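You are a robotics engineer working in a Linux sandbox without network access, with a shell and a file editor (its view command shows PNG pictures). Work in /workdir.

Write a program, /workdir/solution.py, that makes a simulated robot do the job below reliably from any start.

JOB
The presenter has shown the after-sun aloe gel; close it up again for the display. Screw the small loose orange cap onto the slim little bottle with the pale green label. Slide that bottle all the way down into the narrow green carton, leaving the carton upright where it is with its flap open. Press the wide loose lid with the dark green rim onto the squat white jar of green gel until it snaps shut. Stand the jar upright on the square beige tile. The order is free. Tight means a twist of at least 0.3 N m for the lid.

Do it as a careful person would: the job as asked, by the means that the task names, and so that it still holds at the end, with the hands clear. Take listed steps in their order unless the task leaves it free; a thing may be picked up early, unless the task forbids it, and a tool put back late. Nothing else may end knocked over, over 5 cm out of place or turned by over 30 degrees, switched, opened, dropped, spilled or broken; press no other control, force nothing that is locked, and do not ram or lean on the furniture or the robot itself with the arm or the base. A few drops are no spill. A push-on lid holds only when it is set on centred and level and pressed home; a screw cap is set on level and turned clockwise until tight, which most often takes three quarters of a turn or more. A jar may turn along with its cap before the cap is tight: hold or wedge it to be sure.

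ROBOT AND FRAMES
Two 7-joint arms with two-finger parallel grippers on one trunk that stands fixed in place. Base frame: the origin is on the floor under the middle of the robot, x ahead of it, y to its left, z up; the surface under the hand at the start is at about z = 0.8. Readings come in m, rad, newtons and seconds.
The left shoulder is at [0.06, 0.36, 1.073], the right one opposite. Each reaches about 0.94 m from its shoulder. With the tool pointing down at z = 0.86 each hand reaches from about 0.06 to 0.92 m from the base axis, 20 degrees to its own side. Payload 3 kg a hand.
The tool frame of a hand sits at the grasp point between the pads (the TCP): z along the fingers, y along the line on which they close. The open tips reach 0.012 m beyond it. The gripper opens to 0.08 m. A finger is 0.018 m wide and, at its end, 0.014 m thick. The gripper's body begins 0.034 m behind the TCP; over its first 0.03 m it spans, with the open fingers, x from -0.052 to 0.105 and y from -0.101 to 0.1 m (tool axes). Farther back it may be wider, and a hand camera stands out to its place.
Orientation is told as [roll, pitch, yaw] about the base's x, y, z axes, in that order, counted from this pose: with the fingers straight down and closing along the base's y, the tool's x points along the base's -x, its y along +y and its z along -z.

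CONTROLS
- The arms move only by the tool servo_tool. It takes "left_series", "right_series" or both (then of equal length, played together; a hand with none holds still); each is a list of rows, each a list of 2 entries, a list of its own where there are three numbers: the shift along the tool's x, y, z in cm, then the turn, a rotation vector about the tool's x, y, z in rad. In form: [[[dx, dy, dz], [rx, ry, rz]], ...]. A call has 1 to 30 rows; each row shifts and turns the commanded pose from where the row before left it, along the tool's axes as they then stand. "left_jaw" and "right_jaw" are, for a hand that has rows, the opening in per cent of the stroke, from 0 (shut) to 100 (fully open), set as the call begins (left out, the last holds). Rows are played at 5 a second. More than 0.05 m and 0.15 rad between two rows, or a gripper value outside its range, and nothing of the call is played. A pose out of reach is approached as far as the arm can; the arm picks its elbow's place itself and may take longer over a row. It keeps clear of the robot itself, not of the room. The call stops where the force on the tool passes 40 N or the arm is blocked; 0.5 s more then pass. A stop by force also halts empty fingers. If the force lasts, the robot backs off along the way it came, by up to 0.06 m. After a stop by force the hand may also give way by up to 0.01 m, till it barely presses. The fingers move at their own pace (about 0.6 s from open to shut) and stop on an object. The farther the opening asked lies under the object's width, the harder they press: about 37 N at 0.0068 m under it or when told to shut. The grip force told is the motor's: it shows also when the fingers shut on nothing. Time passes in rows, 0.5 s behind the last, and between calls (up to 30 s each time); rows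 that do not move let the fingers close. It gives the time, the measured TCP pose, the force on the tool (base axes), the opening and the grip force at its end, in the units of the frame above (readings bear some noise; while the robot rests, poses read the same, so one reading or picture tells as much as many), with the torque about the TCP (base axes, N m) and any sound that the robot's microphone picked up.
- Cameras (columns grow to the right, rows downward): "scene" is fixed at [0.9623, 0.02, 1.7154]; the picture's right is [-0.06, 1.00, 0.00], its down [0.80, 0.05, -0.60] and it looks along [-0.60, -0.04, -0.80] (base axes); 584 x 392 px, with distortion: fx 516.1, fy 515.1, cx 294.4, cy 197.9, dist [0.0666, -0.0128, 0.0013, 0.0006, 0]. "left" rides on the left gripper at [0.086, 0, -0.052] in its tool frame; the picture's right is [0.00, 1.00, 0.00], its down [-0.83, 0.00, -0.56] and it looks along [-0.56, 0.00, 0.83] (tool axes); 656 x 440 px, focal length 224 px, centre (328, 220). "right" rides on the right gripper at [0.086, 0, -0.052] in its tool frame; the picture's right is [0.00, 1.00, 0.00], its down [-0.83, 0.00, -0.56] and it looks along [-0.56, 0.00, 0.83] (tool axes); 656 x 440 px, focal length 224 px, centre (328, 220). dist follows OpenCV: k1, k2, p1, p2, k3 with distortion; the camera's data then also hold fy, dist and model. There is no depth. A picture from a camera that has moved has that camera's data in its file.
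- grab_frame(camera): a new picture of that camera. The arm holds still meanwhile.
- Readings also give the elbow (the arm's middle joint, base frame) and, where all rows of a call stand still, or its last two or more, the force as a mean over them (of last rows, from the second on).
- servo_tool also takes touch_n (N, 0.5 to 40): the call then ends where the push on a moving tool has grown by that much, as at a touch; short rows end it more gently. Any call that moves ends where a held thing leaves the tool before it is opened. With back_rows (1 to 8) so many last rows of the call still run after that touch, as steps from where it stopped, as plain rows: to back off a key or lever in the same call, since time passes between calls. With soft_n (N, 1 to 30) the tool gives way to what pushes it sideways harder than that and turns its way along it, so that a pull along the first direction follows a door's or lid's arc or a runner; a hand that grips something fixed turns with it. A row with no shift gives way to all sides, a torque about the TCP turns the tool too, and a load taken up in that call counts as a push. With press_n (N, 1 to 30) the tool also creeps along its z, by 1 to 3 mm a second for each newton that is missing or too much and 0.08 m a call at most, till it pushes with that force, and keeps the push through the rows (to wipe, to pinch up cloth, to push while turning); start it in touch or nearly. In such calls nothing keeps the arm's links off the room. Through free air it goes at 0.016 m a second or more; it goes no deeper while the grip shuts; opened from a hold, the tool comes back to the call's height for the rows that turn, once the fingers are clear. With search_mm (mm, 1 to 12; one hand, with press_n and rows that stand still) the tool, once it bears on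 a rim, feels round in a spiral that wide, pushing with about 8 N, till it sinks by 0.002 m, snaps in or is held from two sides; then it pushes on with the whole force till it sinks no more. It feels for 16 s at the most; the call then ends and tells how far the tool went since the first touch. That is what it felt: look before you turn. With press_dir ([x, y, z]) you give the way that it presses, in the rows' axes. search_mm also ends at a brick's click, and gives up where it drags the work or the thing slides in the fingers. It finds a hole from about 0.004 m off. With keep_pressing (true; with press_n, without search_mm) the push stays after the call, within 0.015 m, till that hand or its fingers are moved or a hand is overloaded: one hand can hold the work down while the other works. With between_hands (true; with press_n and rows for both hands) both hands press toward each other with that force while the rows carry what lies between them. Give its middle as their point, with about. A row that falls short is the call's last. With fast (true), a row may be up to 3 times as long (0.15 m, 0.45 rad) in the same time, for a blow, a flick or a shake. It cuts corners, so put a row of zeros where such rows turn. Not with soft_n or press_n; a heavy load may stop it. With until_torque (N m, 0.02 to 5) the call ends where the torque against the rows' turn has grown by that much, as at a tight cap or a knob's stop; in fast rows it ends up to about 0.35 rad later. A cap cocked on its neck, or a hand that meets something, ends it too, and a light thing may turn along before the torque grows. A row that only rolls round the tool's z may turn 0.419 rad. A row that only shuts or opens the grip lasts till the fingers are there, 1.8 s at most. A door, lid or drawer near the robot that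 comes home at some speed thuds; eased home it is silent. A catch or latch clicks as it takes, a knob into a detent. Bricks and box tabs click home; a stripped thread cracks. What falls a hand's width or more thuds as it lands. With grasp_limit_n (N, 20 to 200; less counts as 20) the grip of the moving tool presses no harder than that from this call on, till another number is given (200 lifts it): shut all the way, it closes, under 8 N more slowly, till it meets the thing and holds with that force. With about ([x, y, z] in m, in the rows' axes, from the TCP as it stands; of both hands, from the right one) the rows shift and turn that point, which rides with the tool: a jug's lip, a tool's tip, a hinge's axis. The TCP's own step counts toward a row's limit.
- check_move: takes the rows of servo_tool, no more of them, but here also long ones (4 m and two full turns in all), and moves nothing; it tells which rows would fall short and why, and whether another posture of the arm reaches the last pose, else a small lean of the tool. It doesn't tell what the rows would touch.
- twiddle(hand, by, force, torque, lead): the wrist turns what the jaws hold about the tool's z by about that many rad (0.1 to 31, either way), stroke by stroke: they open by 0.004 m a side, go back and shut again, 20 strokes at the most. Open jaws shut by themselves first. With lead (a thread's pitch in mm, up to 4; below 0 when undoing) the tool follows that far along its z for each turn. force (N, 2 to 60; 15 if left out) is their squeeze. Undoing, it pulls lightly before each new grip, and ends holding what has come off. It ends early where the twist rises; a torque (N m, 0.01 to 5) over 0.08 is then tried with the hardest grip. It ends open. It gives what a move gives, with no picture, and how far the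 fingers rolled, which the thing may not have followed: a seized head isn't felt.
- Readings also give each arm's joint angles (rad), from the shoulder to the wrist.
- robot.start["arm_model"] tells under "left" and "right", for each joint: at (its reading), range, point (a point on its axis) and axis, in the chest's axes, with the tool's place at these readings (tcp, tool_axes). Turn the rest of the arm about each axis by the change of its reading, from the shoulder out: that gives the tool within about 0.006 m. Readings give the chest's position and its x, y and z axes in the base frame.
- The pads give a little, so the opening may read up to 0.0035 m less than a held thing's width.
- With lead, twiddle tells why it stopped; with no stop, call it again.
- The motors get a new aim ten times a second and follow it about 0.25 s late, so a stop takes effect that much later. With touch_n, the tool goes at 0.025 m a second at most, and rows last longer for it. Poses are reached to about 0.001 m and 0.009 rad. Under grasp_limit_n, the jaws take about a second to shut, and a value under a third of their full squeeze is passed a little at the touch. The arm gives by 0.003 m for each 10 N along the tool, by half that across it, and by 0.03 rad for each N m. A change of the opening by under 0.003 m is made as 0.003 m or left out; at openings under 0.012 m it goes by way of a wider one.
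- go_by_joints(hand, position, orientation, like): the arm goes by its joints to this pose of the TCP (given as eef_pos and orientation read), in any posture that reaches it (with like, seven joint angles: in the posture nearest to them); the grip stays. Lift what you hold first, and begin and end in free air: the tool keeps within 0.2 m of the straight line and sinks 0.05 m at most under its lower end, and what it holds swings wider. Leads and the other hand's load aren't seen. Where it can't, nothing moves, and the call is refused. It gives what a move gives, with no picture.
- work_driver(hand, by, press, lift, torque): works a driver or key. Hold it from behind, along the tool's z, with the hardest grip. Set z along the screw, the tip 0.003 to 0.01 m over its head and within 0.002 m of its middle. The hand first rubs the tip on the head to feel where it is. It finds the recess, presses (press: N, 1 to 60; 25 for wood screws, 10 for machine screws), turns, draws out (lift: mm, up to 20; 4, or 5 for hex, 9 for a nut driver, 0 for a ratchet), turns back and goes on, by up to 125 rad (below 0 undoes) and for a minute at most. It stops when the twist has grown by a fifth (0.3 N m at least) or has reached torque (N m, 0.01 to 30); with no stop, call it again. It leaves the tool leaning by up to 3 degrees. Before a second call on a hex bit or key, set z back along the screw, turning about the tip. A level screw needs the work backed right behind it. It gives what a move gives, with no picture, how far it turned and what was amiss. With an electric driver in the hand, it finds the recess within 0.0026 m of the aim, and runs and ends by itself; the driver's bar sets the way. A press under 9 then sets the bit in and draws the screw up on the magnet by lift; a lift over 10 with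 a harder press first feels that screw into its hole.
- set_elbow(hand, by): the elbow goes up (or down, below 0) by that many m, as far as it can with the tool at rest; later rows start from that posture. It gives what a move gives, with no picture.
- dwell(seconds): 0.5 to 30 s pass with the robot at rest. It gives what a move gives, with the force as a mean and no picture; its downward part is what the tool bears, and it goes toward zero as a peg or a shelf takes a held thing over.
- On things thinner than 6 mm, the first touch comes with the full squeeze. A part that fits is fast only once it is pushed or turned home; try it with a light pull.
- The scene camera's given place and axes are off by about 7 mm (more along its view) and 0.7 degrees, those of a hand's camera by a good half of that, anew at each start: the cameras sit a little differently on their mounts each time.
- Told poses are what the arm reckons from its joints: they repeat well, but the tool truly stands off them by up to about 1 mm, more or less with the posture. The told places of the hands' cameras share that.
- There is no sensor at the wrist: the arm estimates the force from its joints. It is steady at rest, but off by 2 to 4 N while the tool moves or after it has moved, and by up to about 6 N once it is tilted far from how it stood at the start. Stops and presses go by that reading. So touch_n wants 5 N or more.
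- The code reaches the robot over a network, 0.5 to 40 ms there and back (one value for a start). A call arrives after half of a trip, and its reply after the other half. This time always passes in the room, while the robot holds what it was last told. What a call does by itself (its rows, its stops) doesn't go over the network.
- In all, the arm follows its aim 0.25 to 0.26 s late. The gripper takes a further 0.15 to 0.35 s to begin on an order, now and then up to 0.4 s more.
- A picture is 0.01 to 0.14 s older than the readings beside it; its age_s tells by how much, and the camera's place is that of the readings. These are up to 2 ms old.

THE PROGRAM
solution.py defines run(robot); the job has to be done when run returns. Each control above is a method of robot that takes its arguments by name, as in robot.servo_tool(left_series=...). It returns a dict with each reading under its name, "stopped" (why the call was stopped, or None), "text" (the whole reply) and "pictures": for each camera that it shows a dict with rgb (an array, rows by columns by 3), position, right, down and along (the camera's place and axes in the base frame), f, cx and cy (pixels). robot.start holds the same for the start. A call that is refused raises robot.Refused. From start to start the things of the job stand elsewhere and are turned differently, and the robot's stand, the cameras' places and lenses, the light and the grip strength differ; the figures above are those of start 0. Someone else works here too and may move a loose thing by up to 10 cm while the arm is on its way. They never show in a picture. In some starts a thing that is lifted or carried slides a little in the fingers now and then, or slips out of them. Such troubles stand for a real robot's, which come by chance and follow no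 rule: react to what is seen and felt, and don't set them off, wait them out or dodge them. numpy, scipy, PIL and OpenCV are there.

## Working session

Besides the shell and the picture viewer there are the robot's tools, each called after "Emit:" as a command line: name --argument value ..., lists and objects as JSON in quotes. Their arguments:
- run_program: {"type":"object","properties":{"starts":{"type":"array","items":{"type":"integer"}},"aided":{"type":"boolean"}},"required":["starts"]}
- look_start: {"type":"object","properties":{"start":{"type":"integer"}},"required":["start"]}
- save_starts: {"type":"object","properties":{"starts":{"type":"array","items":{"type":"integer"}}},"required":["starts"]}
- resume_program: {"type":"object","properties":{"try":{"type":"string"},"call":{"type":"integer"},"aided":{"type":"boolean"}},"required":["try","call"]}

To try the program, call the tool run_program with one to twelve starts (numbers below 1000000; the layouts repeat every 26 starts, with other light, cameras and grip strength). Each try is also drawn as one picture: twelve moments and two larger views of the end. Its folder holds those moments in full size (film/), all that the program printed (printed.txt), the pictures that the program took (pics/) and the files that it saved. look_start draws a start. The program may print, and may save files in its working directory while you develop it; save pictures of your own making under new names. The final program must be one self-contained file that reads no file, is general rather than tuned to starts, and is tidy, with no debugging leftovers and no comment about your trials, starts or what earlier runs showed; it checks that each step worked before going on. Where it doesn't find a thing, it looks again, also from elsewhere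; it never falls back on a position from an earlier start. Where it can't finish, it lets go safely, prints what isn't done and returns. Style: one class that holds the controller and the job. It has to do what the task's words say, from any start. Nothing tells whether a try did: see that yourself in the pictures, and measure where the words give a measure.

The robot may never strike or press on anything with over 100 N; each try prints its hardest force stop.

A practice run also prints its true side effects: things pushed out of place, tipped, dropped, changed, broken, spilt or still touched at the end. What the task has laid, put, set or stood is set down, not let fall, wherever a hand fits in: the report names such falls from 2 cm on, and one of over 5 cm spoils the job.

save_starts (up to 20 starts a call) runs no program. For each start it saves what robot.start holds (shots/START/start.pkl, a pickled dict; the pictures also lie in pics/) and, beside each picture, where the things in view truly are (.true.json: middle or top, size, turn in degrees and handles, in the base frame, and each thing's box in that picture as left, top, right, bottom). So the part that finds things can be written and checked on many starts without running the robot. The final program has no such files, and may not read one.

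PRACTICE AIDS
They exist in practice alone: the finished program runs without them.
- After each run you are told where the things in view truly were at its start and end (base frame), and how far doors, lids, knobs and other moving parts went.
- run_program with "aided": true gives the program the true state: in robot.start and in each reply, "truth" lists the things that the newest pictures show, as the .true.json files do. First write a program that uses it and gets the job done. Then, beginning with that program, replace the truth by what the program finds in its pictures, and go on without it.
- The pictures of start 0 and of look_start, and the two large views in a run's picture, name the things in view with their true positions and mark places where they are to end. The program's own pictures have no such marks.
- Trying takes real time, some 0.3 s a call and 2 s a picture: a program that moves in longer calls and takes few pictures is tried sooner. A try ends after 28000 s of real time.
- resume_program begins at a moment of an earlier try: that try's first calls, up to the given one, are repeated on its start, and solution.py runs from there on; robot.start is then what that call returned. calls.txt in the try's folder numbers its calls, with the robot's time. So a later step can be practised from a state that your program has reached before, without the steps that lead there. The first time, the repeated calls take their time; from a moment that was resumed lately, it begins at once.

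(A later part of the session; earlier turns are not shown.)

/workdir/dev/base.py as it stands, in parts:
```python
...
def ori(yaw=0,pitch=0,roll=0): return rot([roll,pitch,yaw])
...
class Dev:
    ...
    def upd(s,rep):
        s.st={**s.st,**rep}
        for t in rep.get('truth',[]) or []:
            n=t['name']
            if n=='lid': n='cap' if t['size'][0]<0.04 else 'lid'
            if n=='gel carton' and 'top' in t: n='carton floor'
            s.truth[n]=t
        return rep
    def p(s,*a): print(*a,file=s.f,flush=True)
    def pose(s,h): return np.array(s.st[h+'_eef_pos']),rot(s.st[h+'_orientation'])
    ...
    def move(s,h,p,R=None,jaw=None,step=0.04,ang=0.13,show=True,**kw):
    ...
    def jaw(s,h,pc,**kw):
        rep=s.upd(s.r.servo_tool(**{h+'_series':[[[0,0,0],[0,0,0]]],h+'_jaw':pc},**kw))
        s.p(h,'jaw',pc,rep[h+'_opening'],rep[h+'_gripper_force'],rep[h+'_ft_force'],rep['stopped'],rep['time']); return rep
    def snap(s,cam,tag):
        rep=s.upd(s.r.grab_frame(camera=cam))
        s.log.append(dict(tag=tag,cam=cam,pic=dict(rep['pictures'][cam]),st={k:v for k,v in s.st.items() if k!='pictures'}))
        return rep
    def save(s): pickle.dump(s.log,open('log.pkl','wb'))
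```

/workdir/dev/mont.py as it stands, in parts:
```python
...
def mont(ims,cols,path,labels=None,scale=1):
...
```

View /workdir/dev/v/a.png

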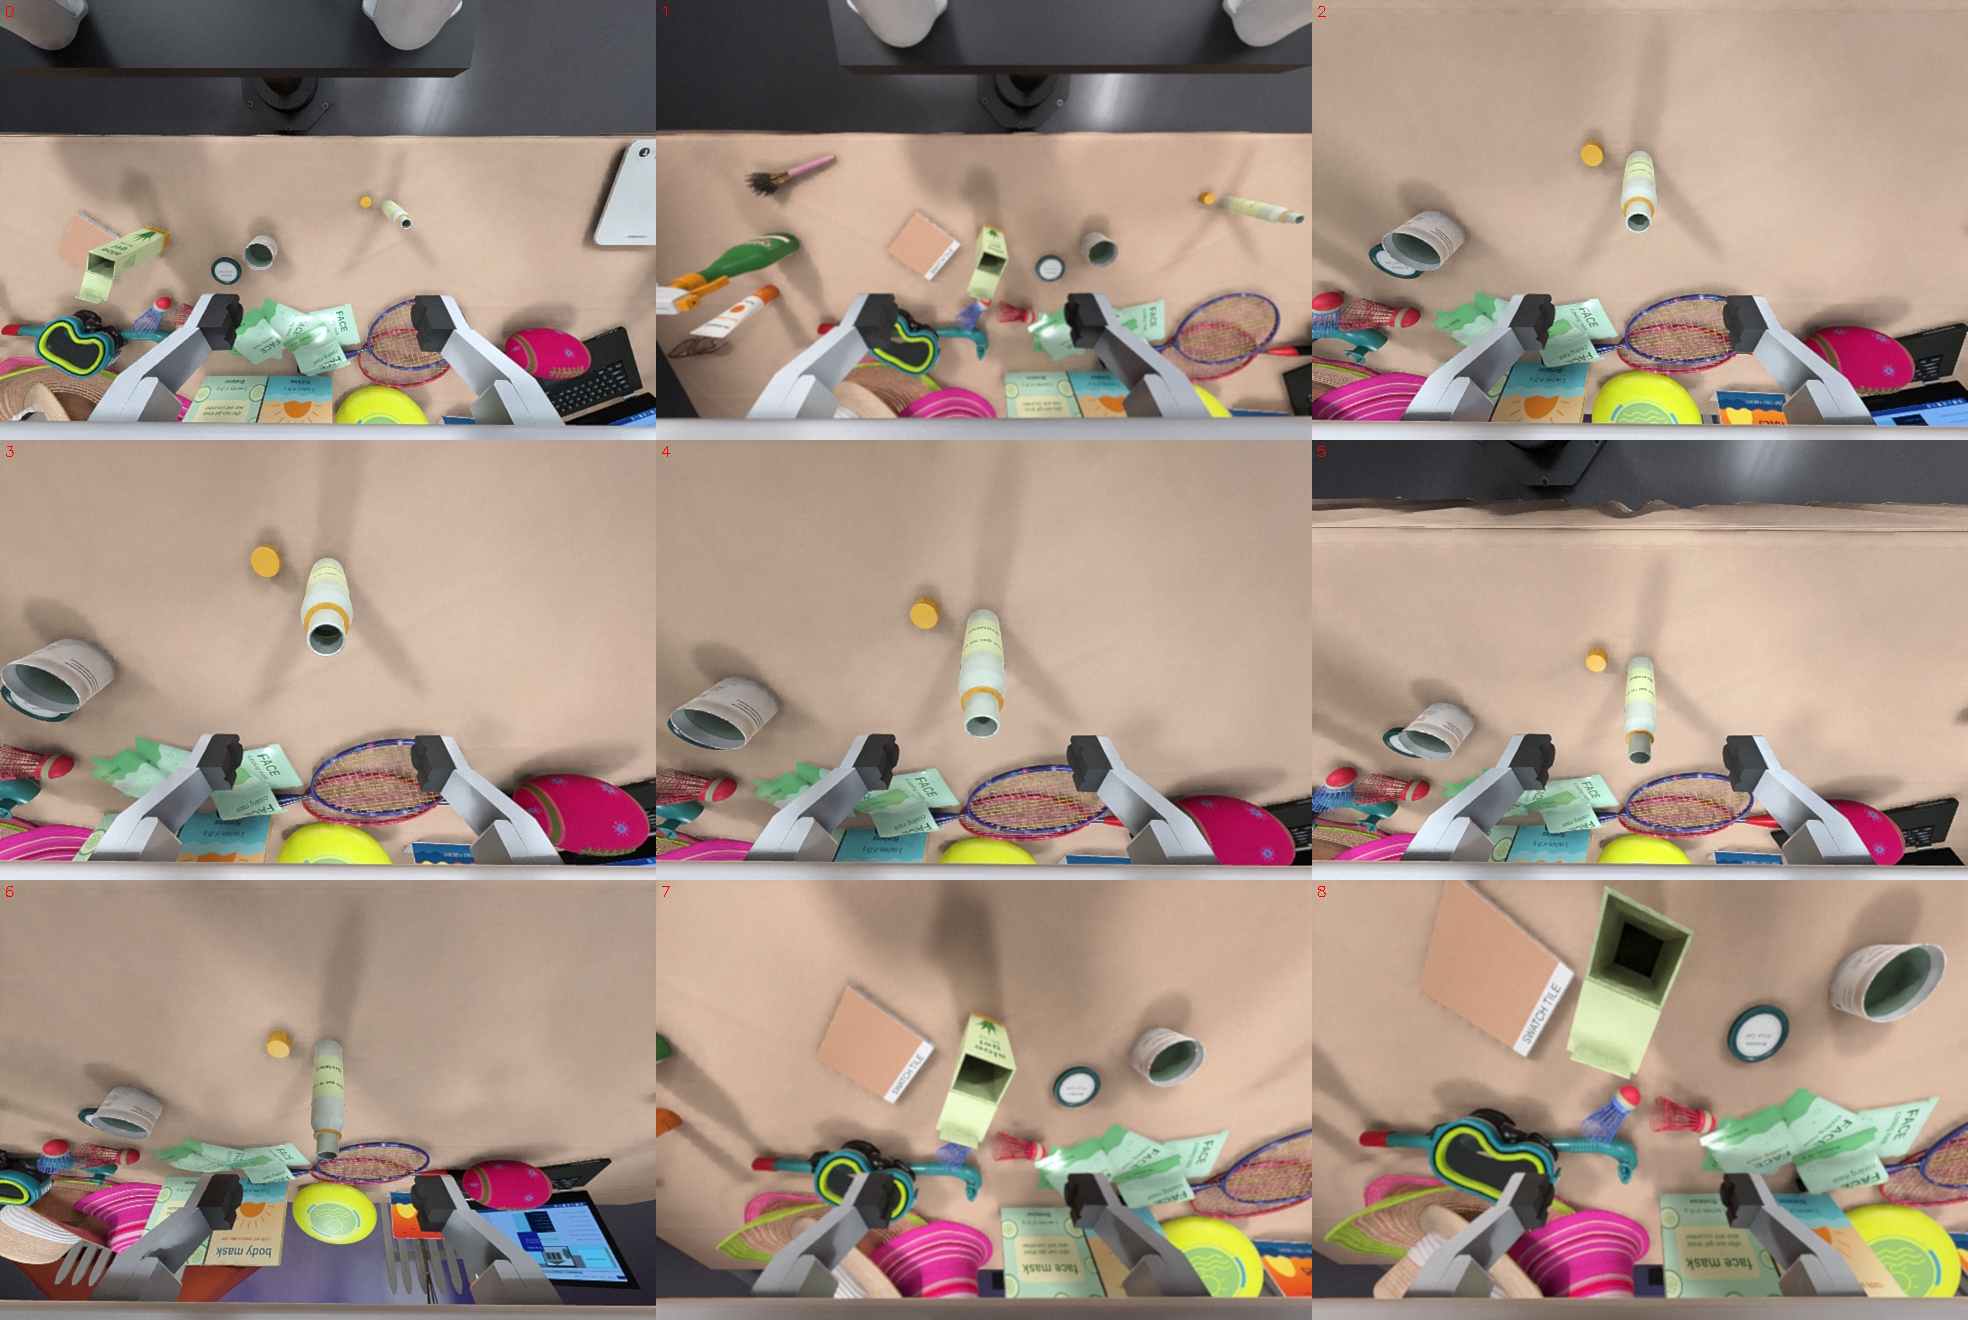

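View /workdir/dev/v/b.png

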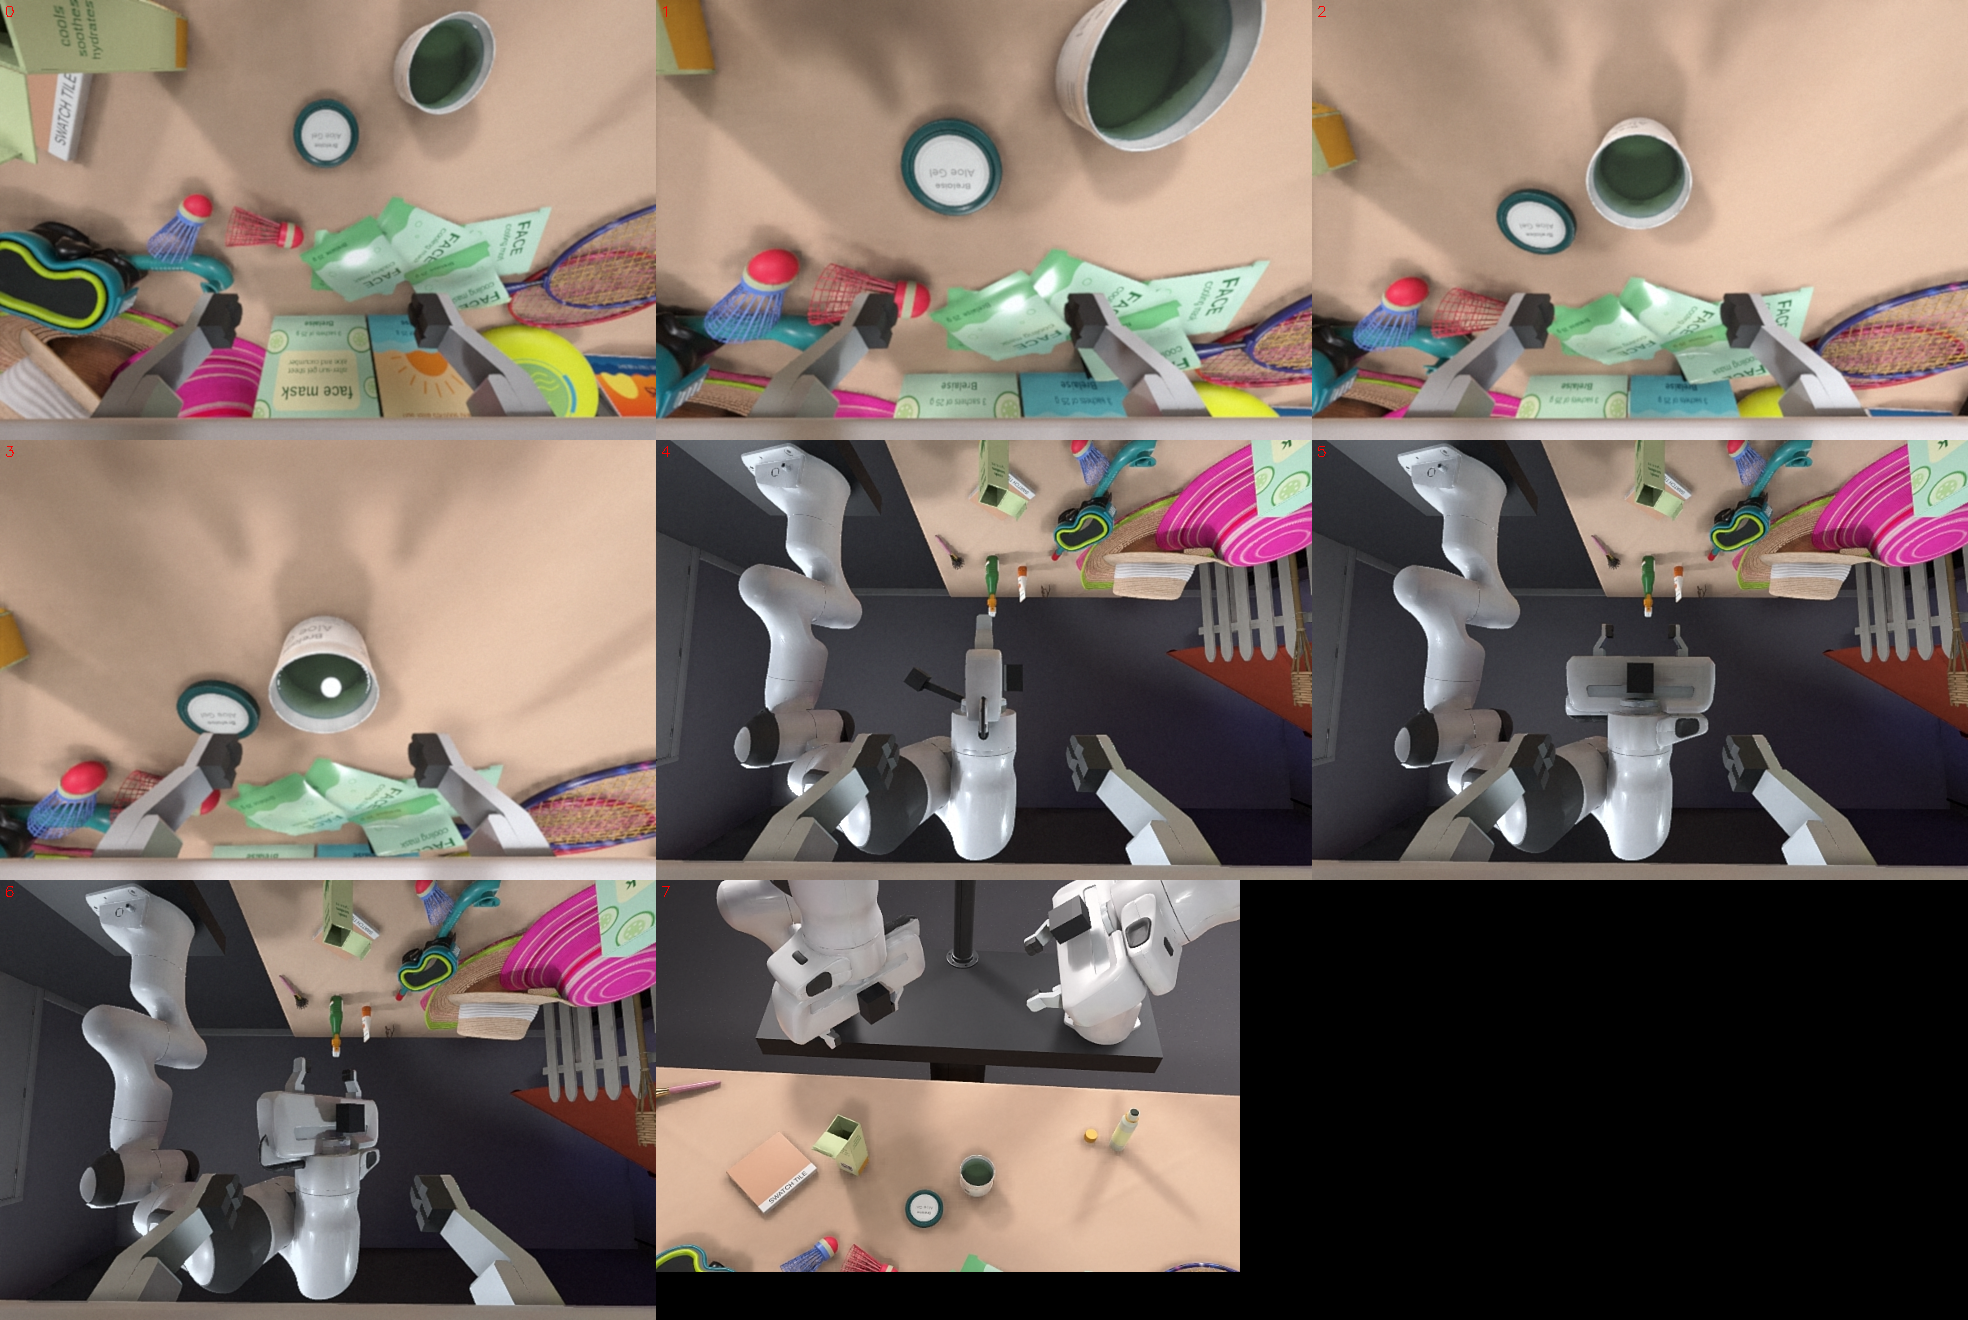

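```bash
cd /workdir/dev && cat > rect.py <<'EOF'
import numpy as np, cv2
def proj(p,X):
    d=X-p['position']; z=d@p['along']
    x=d@p['right']/z; y=d@p['down']/z
    if 'dist' in p and p['dist'] is not None:
        k1,k2,p1,p2,k3=p['dist']; r2=x*x+y*y; g=1+k1*r2+k2*r2*r2
        x,y=x*g+2*p1*x*y+p2*(r2+2*x*x), y*g+p1*(r2+2*y*y)+2*p2*x*y
    return np.stack([p['f']*x+p['cx'],p.get('fy',p['f'])*y+p['cy']],-1)
def rect(p,o,u,v,ur,vr,res,grid=0.01):
    us=np.arange(ur[0],ur[1],res); vs=np.arange(vr[1],vr[0],-res)
    X=np.array(o)+us[None,:,None]*np.array(u)+vs[:,None,None]*np.array(v)
    m=proj(p,X).astype(np.float32)
    im=cv2.remap(p['rgb'],m[...,0]-.5,m[...,1]-.5,cv2.INTER_CUBIC)
    if grid:
        for g in np.arange(np.ceil(ur[0]/grid),ur[1]/grid):
            x=int(round((g*grid-ur[0])/res))
            if x<im.shape[1]:
                im[::(2 if g%5==0 else 6),x]=(255,0,0) if g else (0,255,255)
        for g in np.arange(np.ceil(vr[0]/grid),vr[1]/grid):
            y=int(round((vr[1]-g*grid)/res))
            if y<im.shape[0]: im[y,::(2 if g%5==0 else 6)]=(255,0,0) if g else (0,255,255)
    return im
EOF
python3 -c "
import pickle; from mont import *; from rect import *
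L=pickle.load(open('/workdir/runs/004_start0/log.pkl','rb'))
a=rect(L[13]['pic'],L[13]['st']['right_eef_pos'],[1,0,0],[0,0,1],(-.13,.13),(-.03,.3),0.0005)
b=rect(L[14]['pic'],L[14]['st']['right_eef_pos'],[1,0,0],[0,0,1],(-.13,.13),(-.03,.3),0.0005)
c=rect(L[5]['pic'],[.443,.331,.8],[0,1,0],[0,0,1],(-.03,.03),(-.01,.14),0.00023,0.005)
d=rect(L[6]['pic'],[.443,.331,.8],[0,1,0],[0,0,1],(-.03,.03),(-.01,.14),0.00023,0.005)
mont([a,b,np.hstack([c,d])],3,'v/a.png')
print(L[13]['pic']['position'],L[13]['st']['right_eef_pos'])
"
```

```text
[0.5002 0.1942 1.2655] [0.5001, -0.119, 1.1997]
```

View /workdir/dev/v/a.png

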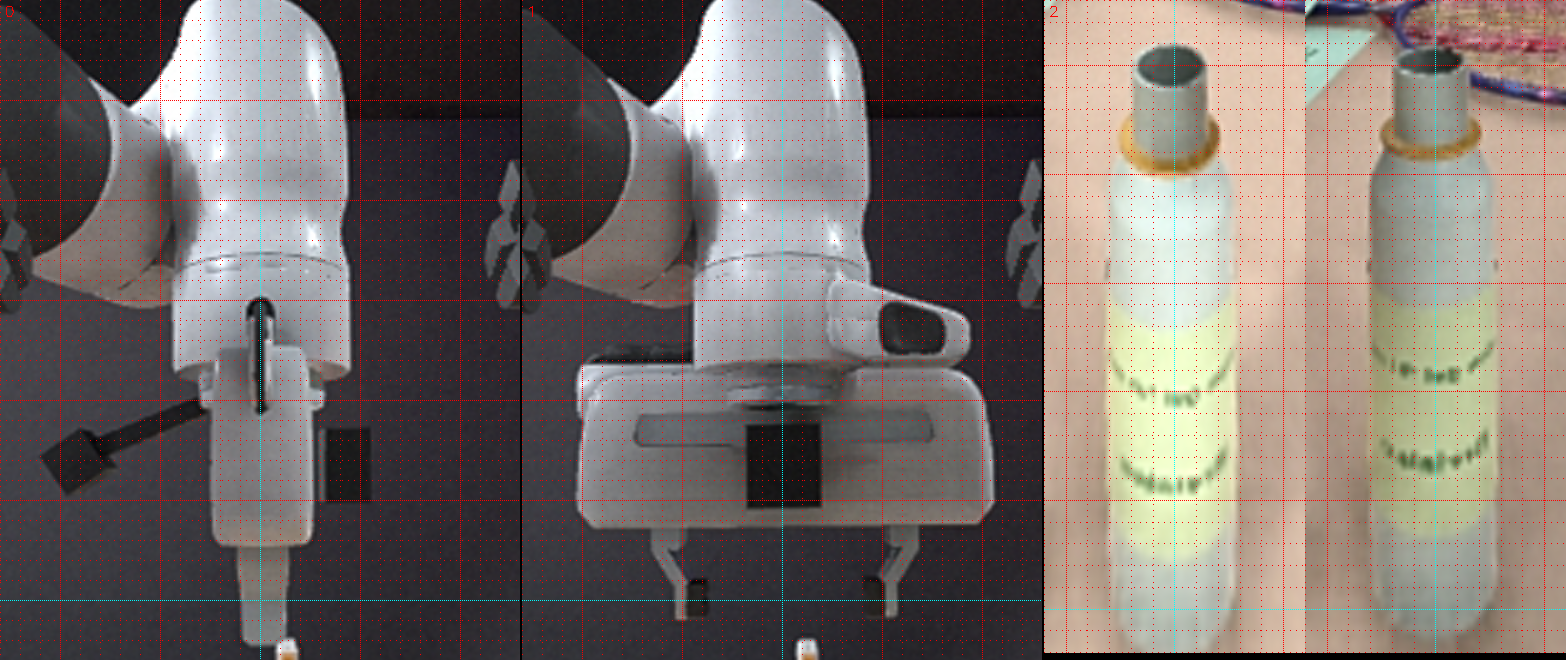

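```bash
cd /workdir && cat dev/base.py > solution.py && cat >> solution.py <<'EOF'
def run(robot):
    d=Dev(robot); T=d.truth; h='left'
    def tr(*ns): d.p('   TRUTH',[(n,T[n]['centre'],T[n]['yaw'],T[n]['tilt']) for n in ns])
    def sv(rows,h='left',**kw):
        rep=d.upd(robot.servo_tool(**{h+'_series':rows},**kw))
        d.p(h,kw,rep[h+'_eef_pos'],rep[h+'_orientation'],'F',rep[h+'_ft_force'],'T',rep[h+'_torque'],rep[h+'_opening'],rep['stopped'],rep['time'],{k:v for k,v in rep.items() if not k.startswith(('left_','right_','chest','left joints','right joints')) and k not in('text','truth','pictures','time','stopped')}); return rep
    b=np.array(T['aloe gel bottle']['centre']); c=np.array(T['cap']['centre'])
    d.move('right',[0.5,-0.35,1.15],ori())
    d.move(h,[c[0],c[1],1.0],ori(),jaw=55); d.move(h,[c[0],c[1],0.83],ori()); d.snap(h,'cap')
    d.move(h,[c[0],c[1],0.805],ori(),touch_n=6,step=0.005)
    d.move(h,[c[0],c[1],0.814],ori()); d.jaw(h,0)
    d.move(h,[c[0],c[1],1.0],ori()); d.snap(h,'held'); tr('cap')
    d.move(h,[b[0],b[1],1.0],ori(0.8)); d.move(h,[b[0],b[1],0.945],ori(0.8)); d.snap(h,'above'); tr('cap','aloe gel bottle')
    d.move(h,[b[0],b[1],0.91],ori(0.8),touch_n=6,step=0.003); d.snap(h,'on'); tr('cap','aloe gel bottle')
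    Z=[[0,0,0],[0,0,0]]
    sv([Z]*3,press_n=8); tr('cap','aloe gel bottle')
    for i in range(7):
        sv([[[0,0,0],[0,0,0.2]]]*2,press_n=8); tr('cap','aloe gel bottle')
    d.snap(h,'turned'); tr('cap','aloe gel bottle')
    for i in range(3):
        d.jaw(h,45); p,R=d.pose(h); d.move(h,p,ori(0.8)); d.jaw(h,0)
        for i in range(7):
            sv([[[0,0,0],[0,0,0.2]]]*2,press_n=25); tr('cap','aloe gel bottle')
    d.jaw(h,60); p,R=d.pose(h); d.move(h,p+[0,0,0.03],ori()); d.snap(h,'end'); tr('cap','aloe gel bottle')
    d.move(h,[0.45,0.4,1.15],ori())
    # lid
    h='right'; l=np.array(T['lid']['centre']); j=np.array(T['aloe gel jar']['centre'])
    d.move('left',[j[0],j[1],1.0],ori()); d.move('left',[j[0],j[1],0.835],ori());d.jaw('left',100) if 0 else None
    d.save()
EOF
python3 - <<'EOF'
s=open('/workdir/solution.py').read()
i=s.index("    # lid")
s=s[:i]+'''    h='left'; l=np.array(T['lid']['centre']); j=np.array(T['aloe gel jar']['centre'])
    d.move(h,[l[0],l[1],1.1],ori(),jaw=100); d.move(h,[l[0],l[1],1.0],ori(1.57));d.move(h,[l[0],l[1],0.84],ori(1.57)); d.snap(h,'lid')
    d.move(h,[l[0],l[1],0.8135],ori(1.57),touch_n=8); d.jaw(h,0); d.move(h,[l[0],l[1],1.0],ori(1.57)); d.snap(h,'lidheld'); tr('lid')
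    d.move(h,[j[0],j[1],1.0],ori()); d.move(h,[j[0],j[1],0.875],ori()); d.snap(h,'lidabove'); tr('lid','aloe gel jar')
    d.move(h,[j[0],j[1],0.84],ori(),touch_n=6,step=0.003); tr('lid','aloe gel jar')
    for f in (8,15,22,30):
        sv([Z]*5,press_n=f); tr('lid','aloe gel jar')
    d.jaw(h,100); p,R=d.pose(h); d.move(h,p+[0,0,0.04],ori()); d.snap(h,'lidon'); tr('lid','aloe gel jar')
    d.jaw(h,0); d.move(h,p-[0,0,0.01],ori(),touch_n=6,step=0.003)
    for f in (15,30):
        sv([Z]*5,press_n=f); tr('lid','aloe gel jar')
    d.move(h,p+[0,0,0.06],ori()); d.snap(h,'lidon'); tr('lid','aloe gel jar')
    d.save()
'''
open('/workdir/solution.py','w').write(s)
EOF
```

```text
(no output)
```

Emit:
run_program --starts '[5]' --aided true

```text
start 5: the program ran to its end; ended at 109 s after 82 calls; force stops 0; side effects: none; picture: runs/005_start5/film.png
truly, at the start (base frame, m): aloe gel bottle middle [0.518, 0.049, 0.861], turned 116.0 degrees; gel carton top [0.379, -0.056, 0.802], turned -178.0 degrees; aloe gel jar middle [0.626, 0.346, 0.825], turned -117.0 degrees; swatch tile middle [0.445, -0.227, 0.806], turned 40.0 degrees; gel carton tuck flap middle [0.381, -0.114, 0.95], turned to 19.5 degrees (shut 0.0, open 80.0); gel carton lid middle [0.38, -0.096, 0.94], turned to 170.0 degrees (shut 0.0, open 170.0); gel carton middle [0.379, -0.056, 0.868], turned -178.0 degrees; blue shuttlecock middle [0.755, -0.218, 0.821], turned 25.0 degrees; lid middle [0.65, -0.04, 0.805], turned -90.0 degrees; lid middle [0.48, 0.28, 0.808], turned -90.0 degrees; pink shuttlecock middle [0.768, -0.116, 0.821], turned -41.0 degrees; diving mask middle [0.817, -0.386, 0.85], turned -90.0 degrees
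truly, at the end (base frame, m): aloe gel bottle middle [0.515, 0.113, 0.815], turned -175.0 degrees; gel carton top [0.379, -0.056, 0.802], turned -178.0 degrees; aloe gel jar middle [0.629, 0.346, 0.825], turned -117.0 degrees; swatch tile middle [0.445, -0.227, 0.806], turned 40.0 degrees; lid middle [0.629, 0.346, 0.848], turned 180.0 degrees; lid middle [0.51, 0.169, 0.815], turned 5.0 degrees; blue badminton racket middle [0.861, 0.334, 0.814], turned 110.0 degrees; face mask sachet middle [0.82, 0.202, 0.802]; face mask sachet middle [0.885, 0.172, 0.814]; water mist bottle trigger middle [0.58, -0.619, 0.98], turned to -0.0 degrees (shut 0.0, open 20.0); gel carton tuck flap middle [0.381, -0.114, 0.95], turned to 19.5 degrees (shut 0.0, open 80.0); face mask sachet middle [0.812, 0.085, 0.804]; red badminton racket middle [0.907, 0.507, 0.81], turned -86.0 degrees; gel carton lid middle [0.38, -0.096, 0.94], turned to 170.0 degrees (shut 0.0, open 170.0); face mask sachet middle [0.848, 0.01, 0.807]; water mist bottle middle [0.58, -0.65, 0.912], turned -90.0 degrees
truly, parts that move: gel carton tuck flap turns from 0 (shut) to 80 (open) degrees: 19.5 at the start, 19.5 to 19.5 on the way, 19.5 at the end; gel carton lid turns from 0 (shut) to 170 (open) degrees: 170 at the start, 170 to 170 on the way, 170 at the end; water mist bottle trigger turns from 0 (shut) to 20 (open) degrees: -0 at the start, -0 to -0 on the way, -0 at the end; face mask box lid turns from 0 (shut) to 170 (open) degrees: -0 at the start, -0 to -0 on the way, -0 at the end
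```

```bash
cd /workdir/runs/005_start5 && cat > ../../dev/short.py <<'EOF'
import sys,re
t=open(sys.argv[1]).read()
t=re.sub(r" q \[.*?\]","",t); t=t.replace("\n   TRUTH"," ||").replace('aloe gel ','').replace("'","").replace(', ',',')
print(t)
EOF
python3 ../../dev/short.py out.txt | cut -c1-260; cd ../../dev; python3 -c "
import pickle; from mont import *
L=pickle.load(open('/workdir/runs/005_start5/log.pkl','rb'))
mont([l['pic']['rgb'][140:440,128:528] for l in L],4,'v/a.png',[l['tag'] for l in L])"
```

```text
right move [ 0.5  -0.35  1.15] err [-0.2 -0.7 -0.1] ang [0.003 0.    0.   ] F [-0.3,1.1,-1.5] T [-0.11,0.14,0.07] open 0.08 stop None t 1.6
left move [0.48 0.28 1.  ] err [-1.3 -0.5  0.1] ang [0.002 0.    0.   ] F [1.2,2.9,1.2] T [-0.33,0.19,0.0] open 0.044 stop None t 3.3
left move [0.48 0.28 0.83] err [0.3 0.4 0.7] ang [ 0.     0.002 -0.002] F [0.2,3.3,0.7] T [-0.43,0.02,0.12] open 0.044 stop None t 4.8
left move [0.48  0.28  0.805] err [ 0.8 -0.6  7.4] ang [ 0.     0.    -0.002] F [0.4,2.0,0.3] T [-0.23,-0.02,0.12] open 0.044 stop stopped in row 6 (left hand): the force on the tool changed by as much as was asked; the commanded pose now lies on the rows line
left move [0.48  0.28  0.814] err [ 0.1  0.4 -0.8] ang [ 0.     0.    -0.002] F [0.0,1.8,-0.6] T [-0.18,-0.1,0.02] open 0.044 stop None t 7.2
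left jaw 0 0.0226 44.4 [0.7,0.9,-0.5] None 8.8
left move [0.48 0.28 1.  ] err [-0.4  0.3  0.2] ang [-0.005  0.    -0.002] F [2.3,-0.2,-0.6] T [0.0,0.29,-0.1] open 0.0226 stop None t 10.3 || [(cap,[0.479,0.28,0.995],-90.0,0)]
left move [0.518 0.049 1.   ] err [ 0.2 -1.1 -1.3] ang [ 0.0085 -0.0041 -0.004 ] F [-0.6,1.7,1.9] T [-0.25,0.0,0.08] open 0.0226 stop None t 12.3
left move [0.518 0.049 0.945] err [-0.7  0.6 -0.5] ang [-0.0057  0.0013 -0.001 ] F [-0.5,1.8,0.3] T [-0.23,-0.05,0.04] open 0.0226 stop None t 13.2 || [(cap,[0.517,0.049,0.94],-45.0,0),(bottle,[0.518,0.049,0.861],116.0,0)]
left move [0.518 0.049 0.91 ] err [ 0.4  0.4 15.8] ang [-0.005   0.0021 -0.001 ] F [2.8,1.3,0.4] T [-0.02,0.3,0.22] open 0.0226 stop stopped in row 8 (left hand): the force on the tool changed by as much as was asked; the commanded pose now lies on the rows li
left {press_n: 8} [0.5187,0.0489,0.9256] [0.0,0.005,0.8] F [1.3,2.2,8.9] T [0.09,0.42,0.22] 0.0226 None 16.5 {} || [(cap,[0.518,0.048,0.92],-45.0,0),(bottle,[0.518,0.048,0.861],116.0,0)]
left {press_n: 8} [0.5188,0.0488,0.9253] [0.0,0.004,0.405] F [1.3,0.6,7.4] T [0.02,0.43,0.03] 0.0226 None 17.4 {} || [(cap,[0.519,0.049,0.92],-67.0,0),(bottle,[0.518,0.048,0.861],115.0,0)]
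left {press_n: 8} [0.5189,0.0486,0.9251] [0.0,0.003,0.005] F [-0.4,1.6,7.0] T [-0.09,0.23,0.14] 0.0226 None 18.3 {} || [(cap,[0.519,0.048,0.92],-90.0,0),(bottle,[0.518,0.048,0.861],115.0,0)]
left {press_n: 8} [0.5185,0.0488,0.9248] [0.0,0.0,-0.394] F [-1.4,1.7,7.0] T [-0.25,-0.1,0.21] 0.0226 None 19.2 {} || [(cap,[0.518,0.049,0.92],-113.0,0),(bottle,[0.518,0.049,0.861],115.0,0)]
left {press_n: 8} [0.5186,0.0484,0.9246] [0.0,0.002,-0.799] F [-2.0,1.1,6.8] T [0.0,-0.05,0.11] 0.0226 None 20.1 {} || [(cap,[0.519,0.048,0.919],-136.0,0),(bottle,[0.518,0.048,0.861],114.0,0)]
left {press_n: 8} [0.5184,0.0487,0.9244] [0.002,-0.002,-1.197] F [0.7,-0.2,6.9] T [-0.11,0.17,0.05] 0.0226 None 21.0 {} || [(cap,[0.518,0.049,0.919],-159.0,0),(bottle,[0.518,0.048,0.861],114.0,0)]
left {press_n: 8} [0.5185,0.0487,0.9241] [0.0,-0.001,-1.595] F [0.6,2.5,8.3] T [-0.38,0.19,0.02] 0.0226 None 21.9 {} || [(cap,[0.519,0.049,0.919],178.0,0),(bottle,[0.518,0.049,0.861],114.0,0)]
left {press_n: 8} [0.5188,0.0487,0.924] [0.002,-0.002,-1.995] F [-1.3,-0.1,7.2] T [-0.05,0.06,0.05] 0.0226 None 22.8 {} || [(cap,[0.519,0.049,0.919],155.0,0),(bottle,[0.519,0.048,0.861],113.0,0)] || [(cap,[0.519,0.049,0.919],155.0,0),(bottle,[0.519,0.048,0.861
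left jaw 45 0.0356 0.2 [0.0,-0.2,0.7] None 24.3
left move [0.5189 0.0486 0.924 ] err [ 0.1  0.4 -2.1] ang [-0.0035 -0.0008 -0.001 ] F [2.2,0.0,0.3] T [-0.02,0.26,0.05] open 0.0356 stop None t 29.2
left jaw 0 0.0228 44.1 [2.0,-0.2,0.3] None 30.3
left {press_n: 25} [0.5199,0.0479,0.9211] [-0.005,-0.006,0.396] F [-1.9,2.1,21.1] T [-0.1,0.1,0.13] 0.0226 None 31.2 {} || [(cap,[0.521,0.048,0.918],132.0,1),(bottle,[0.521,0.047,0.861],110.0,0)]
left {press_n: 25} [0.5203,0.047,0.9207] [0.0,-0.012,-0.002] F [1.4,0.7,22.4] T [0.17,0.51,0.06] 0.0226 None 32.1 {} || [(cap,[0.521,0.047,0.918],109.0,0),(bottle,[0.521,0.047,0.861],110.0,0)]
left {press_n: 25} [0.521,0.0475,0.9204] [-0.002,-0.007,-0.403] F [-1.7,1.7,25.3] T [-0.19,0.03,0.04] 0.0226 None 33.0 {} || [(cap,[0.521,0.047,0.918],86.0,0),(bottle,[0.521,0.047,0.861],110.0,0)]
left {press_n: 25} [0.5211,0.0476,0.9202] [0.0,-0.009,-0.799] F [-2.3,2.1,25.9] T [-0.28,0.02,0.11] 0.0226 None 34.0 {} || [(cap,[0.521,0.047,0.918],64.0,0),(bottle,[0.521,0.047,0.861],109.0,0)]
left {press_n: 25} [0.5209,0.0472,0.9201] [0.005,-0.014,-1.201] F [0.4,1.2,28.4] T [-0.11,0.15,0.02] 0.0226 None 34.9 {} || [(cap,[0.521,0.046,0.918],41.0,0),(bottle,[0.521,0.046,0.861],89.0,0)]
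left {press_n: 25} [0.5211,0.046,0.9203] [0.009,-0.005,-1.602] F [-0.8,0.9,23.4] T [-0.48,0.22,0.06] 0.0226 None 35.8 {} || [(cap,[0.521,0.045,0.918],18.0,0),(bottle,[0.521,0.045,0.861],66.0,0)]
left {press_n: 25} [0.5201,0.0462,0.9202] [0.01,-0.003,-1.999] F [0.1,0.6,26.2] T [-0.32,0.3,0.12] 0.0226 None 36.7 {} || [(cap,[0.52,0.045,0.918],-5.0,1),(bottle,[0.52,0.045,0.861],43.0,1)]
left jaw 45 0.0356 0.1 [-0.2,1.3,1.1] None 38.5
left move [0.52   0.0461 0.9203] err [ -1.5   2.8 -12. ] ang [0.0055 0.0086 0.001 ] F [2.0,2.2,-1.1] T [-0.29,0.29,0.03] open 0.0356 stop None t 43.4
left jaw 0 0.0228 43.9 [2.8,2.2,4.4] None 44.3
left {press_n: 25} [0.5204,0.0473,0.9114] [0.004,0.0,0.4] F [-0.8,0.7,23.2] T [-0.24,0.26,0.03] 0.0228 None 45.2 {} || [(cap,[0.519,0.046,0.918],-30.0,0),(bottle,[0.519,0.046,0.861],18.0,0)]
left {press_n: 25} [0.5206,0.0469,0.9114] [0.0,-0.003,0.004] F [-0.1,3.4,24.7] T [-0.41,0.13,0.14] 0.0228 None 46.1 {} || [(cap,[0.519,0.047,0.918],-52.0,0),(bottle,[0.519,0.046,0.861],-4.0,0)]
left {press_n: 25} [0.5208,0.0473,0.9113] [-0.005,-0.004,-0.402] F [-0.7,-1.1,24.1] T [-0.17,0.07,0.09] 0.0228 None 47.0 {} || [(cap,[0.519,0.048,0.918],-76.0,0),(bottle,[0.519,0.047,0.861],-28.0,0)]
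left {press_n: 25} [0.5208,0.0463,0.9113] [0.004,0.002,-0.799] F [0.5,3.3,29.7] T [-0.24,0.25,0.09] 0.0228 None 47.9 {} || [(cap,[0.519,0.047,0.918],-98.0,0),(bottle,[0.519,0.048,0.861],-50.0,0)]
left {press_n: 25} [0.5213,0.0468,0.9113] [-0.002,0.004,-1.199] F [0.9,1.5,22.9] T [-0.14,0.27,0.13] 0.0228 None 48.8 {} || [(cap,[0.521,0.048,0.918],-121.0,0),(bottle,[0.52,0.048,0.861],-73.0,0)]
left {press_n: 25} [0.5206,0.0467,0.9113] [0.005,0.004,-1.597] F [-1.8,1.1,25.2] T [-0.35,-0.01,0.02] 0.0228 None 49.7 {} || [(cap,[0.521,0.048,0.918],-144.0,0),(bottle,[0.521,0.049,0.861],-96.0,0)]
left {press_n: 25} [0.5211,0.0471,0.9113] [-0.002,0.002,-1.998] F [0.5,0.8,25.7] T [-0.14,0.08,0.14] 0.0228 None 50.6 {} || [(cap,[0.522,0.049,0.918],-167.0,0),(bottle,[0.522,0.049,0.861],-119.0,0)]
left jaw 45 0.0358 0.0 [0.3,0.5,-0.1] None 52.0
left move [0.5212 0.0472 0.9114] err [ -2.9   2.2 -12.5] ang [0.0034 0.0092 0.001 ] F [3.2,0.8,-0.6] T [-0.12,0.21,0.05] open 0.0358 stop None t 57.0
left jaw 0 0.028 43.9 [3.6,1.0,-0.1] None 58.1
left {press_n: 25} [0.5191,0.0486,0.8984] [0.014,0.0,0.398] F [-5.7,3.9,22.1] T [0.17,0.04,0.12] 0.028 None 59.0 {} || [(cap,[0.522,0.05,0.918],171.0,1),(bottle,[0.521,0.049,0.861],-141.0,1)]
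left {press_n: 25} [0.5204,0.0498,0.8987] [0.016,-0.002,0.003] F [-0.7,6.2,21.2] T [0.4,0.08,0.1] 0.028 None 59.9 {} || [(cap,[0.524,0.05,0.918],148.0,1),(bottle,[0.523,0.05,0.861],-164.0,1)]
left {press_n: 25} [0.5208,0.0491,0.8983] [0.011,-0.007,-0.4] F [-0.3,3.2,22.9] T [0.19,-0.13,0.09] 0.0282 None 60.8 {} || [(cap,[0.524,0.047,0.918],125.0,2),(bottle,[0.523,0.049,0.861],173.0,2)]
left {press_n: 25} [0.5218,0.0481,0.898] [0.011,-0.009,-0.8] F [2.5,5.8,26.4] T [-0.37,-0.03,0.07] 0.0282 None 61.7 {} || [(cap,[0.524,0.045,0.918],102.0,2),(bottle,[0.525,0.047,0.861],150.0,2)]
left {press_n: 25} [0.5218,0.0477,0.8978] [0.012,-0.009,-1.201] F [4.4,2.4,24.5] T [-0.41,0.12,0.1] 0.0282 None 62.6 {} || [(cap,[0.522,0.045,0.918],79.0,2),(bottle,[0.524,0.044,0.861],127.0,2)]
left {press_n: 25} [0.5212,0.0466,0.8973] [0.007,0.0,-1.602] F [1.1,1.1,24.6] T [-0.43,-0.01,0.13] 0.0282 None 63.5 {} || [(cap,[0.521,0.044,0.918],56.0,1),(bottle,[0.522,0.043,0.861],104.0,1)]
left {press_n: 25} [0.5202,0.0459,0.897] [0.005,0.002,-2.002] F [0.9,-0.3,24.8] T [-0.32,0.1,0.18] 0.0282 None 64.4 {} || [(cap,[0.519,0.043,0.918],33.0,1),(bottle,[0.519,0.043,0.861],81.0,1)]
left jaw 60 0.0482 0.1 [-0.1,1.6,0.6] None 66.0
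left move [0.5208 0.0464 0.9272] err [ -2.9   2.7 -12. ] ang [0.004 0.005 0.007] F [0.8,0.8,-1.1] T [-0.1,0.15,0.02] open 0.0482 stop None t 69.7 || [(cap,[0.52,0.043,0.918],49.0,0),(bottle,[0.52,0.043,0.861],97.0,0)]
left move [0.45 0.4  1.15] err [ 2.7 -0.7  2. ] ang [-0.003  0.    -0.01 ] F [0.9,-1.0,-1.6] T [0.02,-0.05,0.02] open 0.0482 stop None t 72.4
left move [ 0.65 -0.04  1.1 ] err [ 2.   1.4 -3.5] ang [0.009 0.005 0.007] F [1.0,3.0,-1.0] T [-0.46,0.13,0.0] open 0.08 stop None t 75.5
left move [ 0.65 -0.04  1.  ] err [ 0.  -0.4  0. ] ang [-0.003 -0.002 -0.003] F [0.7,1.9,1.2] T [-0.19,0.06,0.13] open 0.08 stop None t 78.8
left move [ 0.65 -0.04  0.84] err [ 0.  -0.7  0.3] ang [-0.001 -0.002 -0.004] F [2.5,0.5,-0.2] T [-0.07,0.21,0.14] open 0.08 stop None t 80.4
left move [ 0.65   -0.04    0.8135] err [-0.2  0.3  0.1] ang [-0.002 -0.002  0.004] F [2.8,0.6,1.2] T [-0.02,0.29,0.17] open 0.08 stop None t 82.0
left jaw 0 0.0708 43.8 [2.8,0.5,1.3] None 83.6
left move [ 0.65 -0.04  1.  ] err [ 0.2 -0.1 -0.2] ang [ 0.003 -0.    -0.004] F [3.0,-0.7,0.7] T [0.06,0.23,0.09] open 0.0708 stop None t 85.1 || [(lid,[0.65,-0.041,0.992],-91.0,0)]
left move [0.626 0.346 1.   ] err [-0.6 -0.8  0.1] ang [-0.     0.002  0.005] F [0.0,0.5,0.5] T [-0.02,-0.11,0.05] open 0.0708 stop None t 88.2
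left move [0.626 0.346 0.875] err [0.1 0.6 0. ] ang [ 0.002 -0.003  0.   ] F [-0.2,2.1,2.0] T [-0.25,0.01,0.07] open 0.0708 stop None t 89.6 || [(lid,[0.626,0.346,0.867],180.0,0),(jar,[0.626,0.346,0.825],-117.0,0)]
left move [0.626 0.346 0.84 ] err [ 0.3 -0.1 17.7] ang [ 0.002 -0.001 -0.002] F [-0.3,0.7,1.3] T [-0.16,-0.08,0.11] open 0.0708 stop stopped in row 8 (left hand): the force on the tool changed by as much as was asked; the commanded pose now lies on the rows li
left {press_n: 8} [0.6267,0.3459,0.8575] [0.002,-0.001,-0.002] F [-2.3,1.1,7.7] T [-0.14,-0.02,0.11] 0.0708 None 93.2 {} || [(lid,[0.627,0.345,0.849],180.0,0),(jar,[0.626,0.346,0.825],-117.0,0)]
left {press_n: 15} [0.6265,0.3458,0.8565] [0.002,-0.003,-0.002] F [-3.2,2.5,13.7] T [-0.09,0.07,0.14] 0.0708 None 94.7 {heard: snap} || [(lid,[0.626,0.346,0.848],180.0,0),(jar,[0.626,0.346,0.824],-117.0,0)]
left {press_n: 22} [0.6269,0.3458,0.8565] [0.002,-0.003,-0.002] F [-5.8,2.6,22.2] T [-0.05,0.05,0.16] 0.0708 None 96.2 {} || [(lid,[0.627,0.346,0.848],180.0,0),(jar,[0.627,0.346,0.824],-117.0,0)]
left {press_n: 30} [0.6277,0.3458,0.8565] [0.0,-0.003,0.0] F [-9.6,2.5,30.5] T [-0.02,0.12,0.17] 0.0708 None 97.7 {} || [(lid,[0.627,0.345,0.848],180.0,0),(jar,[0.627,0.345,0.824],-117.0,0)]
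left jaw 100 0.08 0.0 [-0.9,0.8,0.3] None 99.7
left move [0.6286 0.3461 0.8965] err [ -2.1  -0.2 -14.1] ang [-0.002  0.004  0.   ] F [0.4,0.8,-2.6] T [-0.13,0.02,-0.03] open 0.08 stop None t 100.6 || [(lid,[0.628,0.346,0.848],180.0,0),(jar,[0.628,0.346,0.825],-117.0,0)]
left jaw 0 0.0 34.2 [-0.1,0.7,-2.4] None 102.5
left move [0.6286 0.3461 0.8465] err [-0.8 -0.4 18.7] ang [-0.002  0.004  0.   ] F [-1.1,1.6,-0.5] T [-0.25,-0.15,0.08] open 0.0 stop stopped in row 8 (left hand): the force on the tool changed by as much as was asked; the commanded pose now lies on the rows l
left {press_n: 15} [0.6281,0.3456,0.8649] [-0.002,-0.002,0.0] F [-4.6,3.0,14.1] T [-0.24,-0.09,0.09] 0.0 None 106.2 {} || [(lid,[0.629,0.346,0.848],180.0,0),(jar,[0.629,0.346,0.824],-117.0,0)]
left {press_n: 30} [0.629,0.3458,0.8647] [-0.002,-0.003,0.0] F [-10.0,3.2,28.7] T [-0.24,0.02,0.08] 0.0 None 107.7 {} || [(lid,[0.629,0.346,0.848],180.0,0),(jar,[0.629,0.346,0.824],-117.0,0)]
left move [0.6286 0.3461 0.9165] err [ -1.6  -0.2 -14.5] ang [-0.001  0.002 -0.002] F [1.1,-1.8,0.2] T [0.12,0.06,-0.07] open 0.0 stop None t 108.6 || [(lid,[0.629,0.346,0.848],180.0,0),(jar,[0.629,0.346,0.825],-117.0,0)]
```

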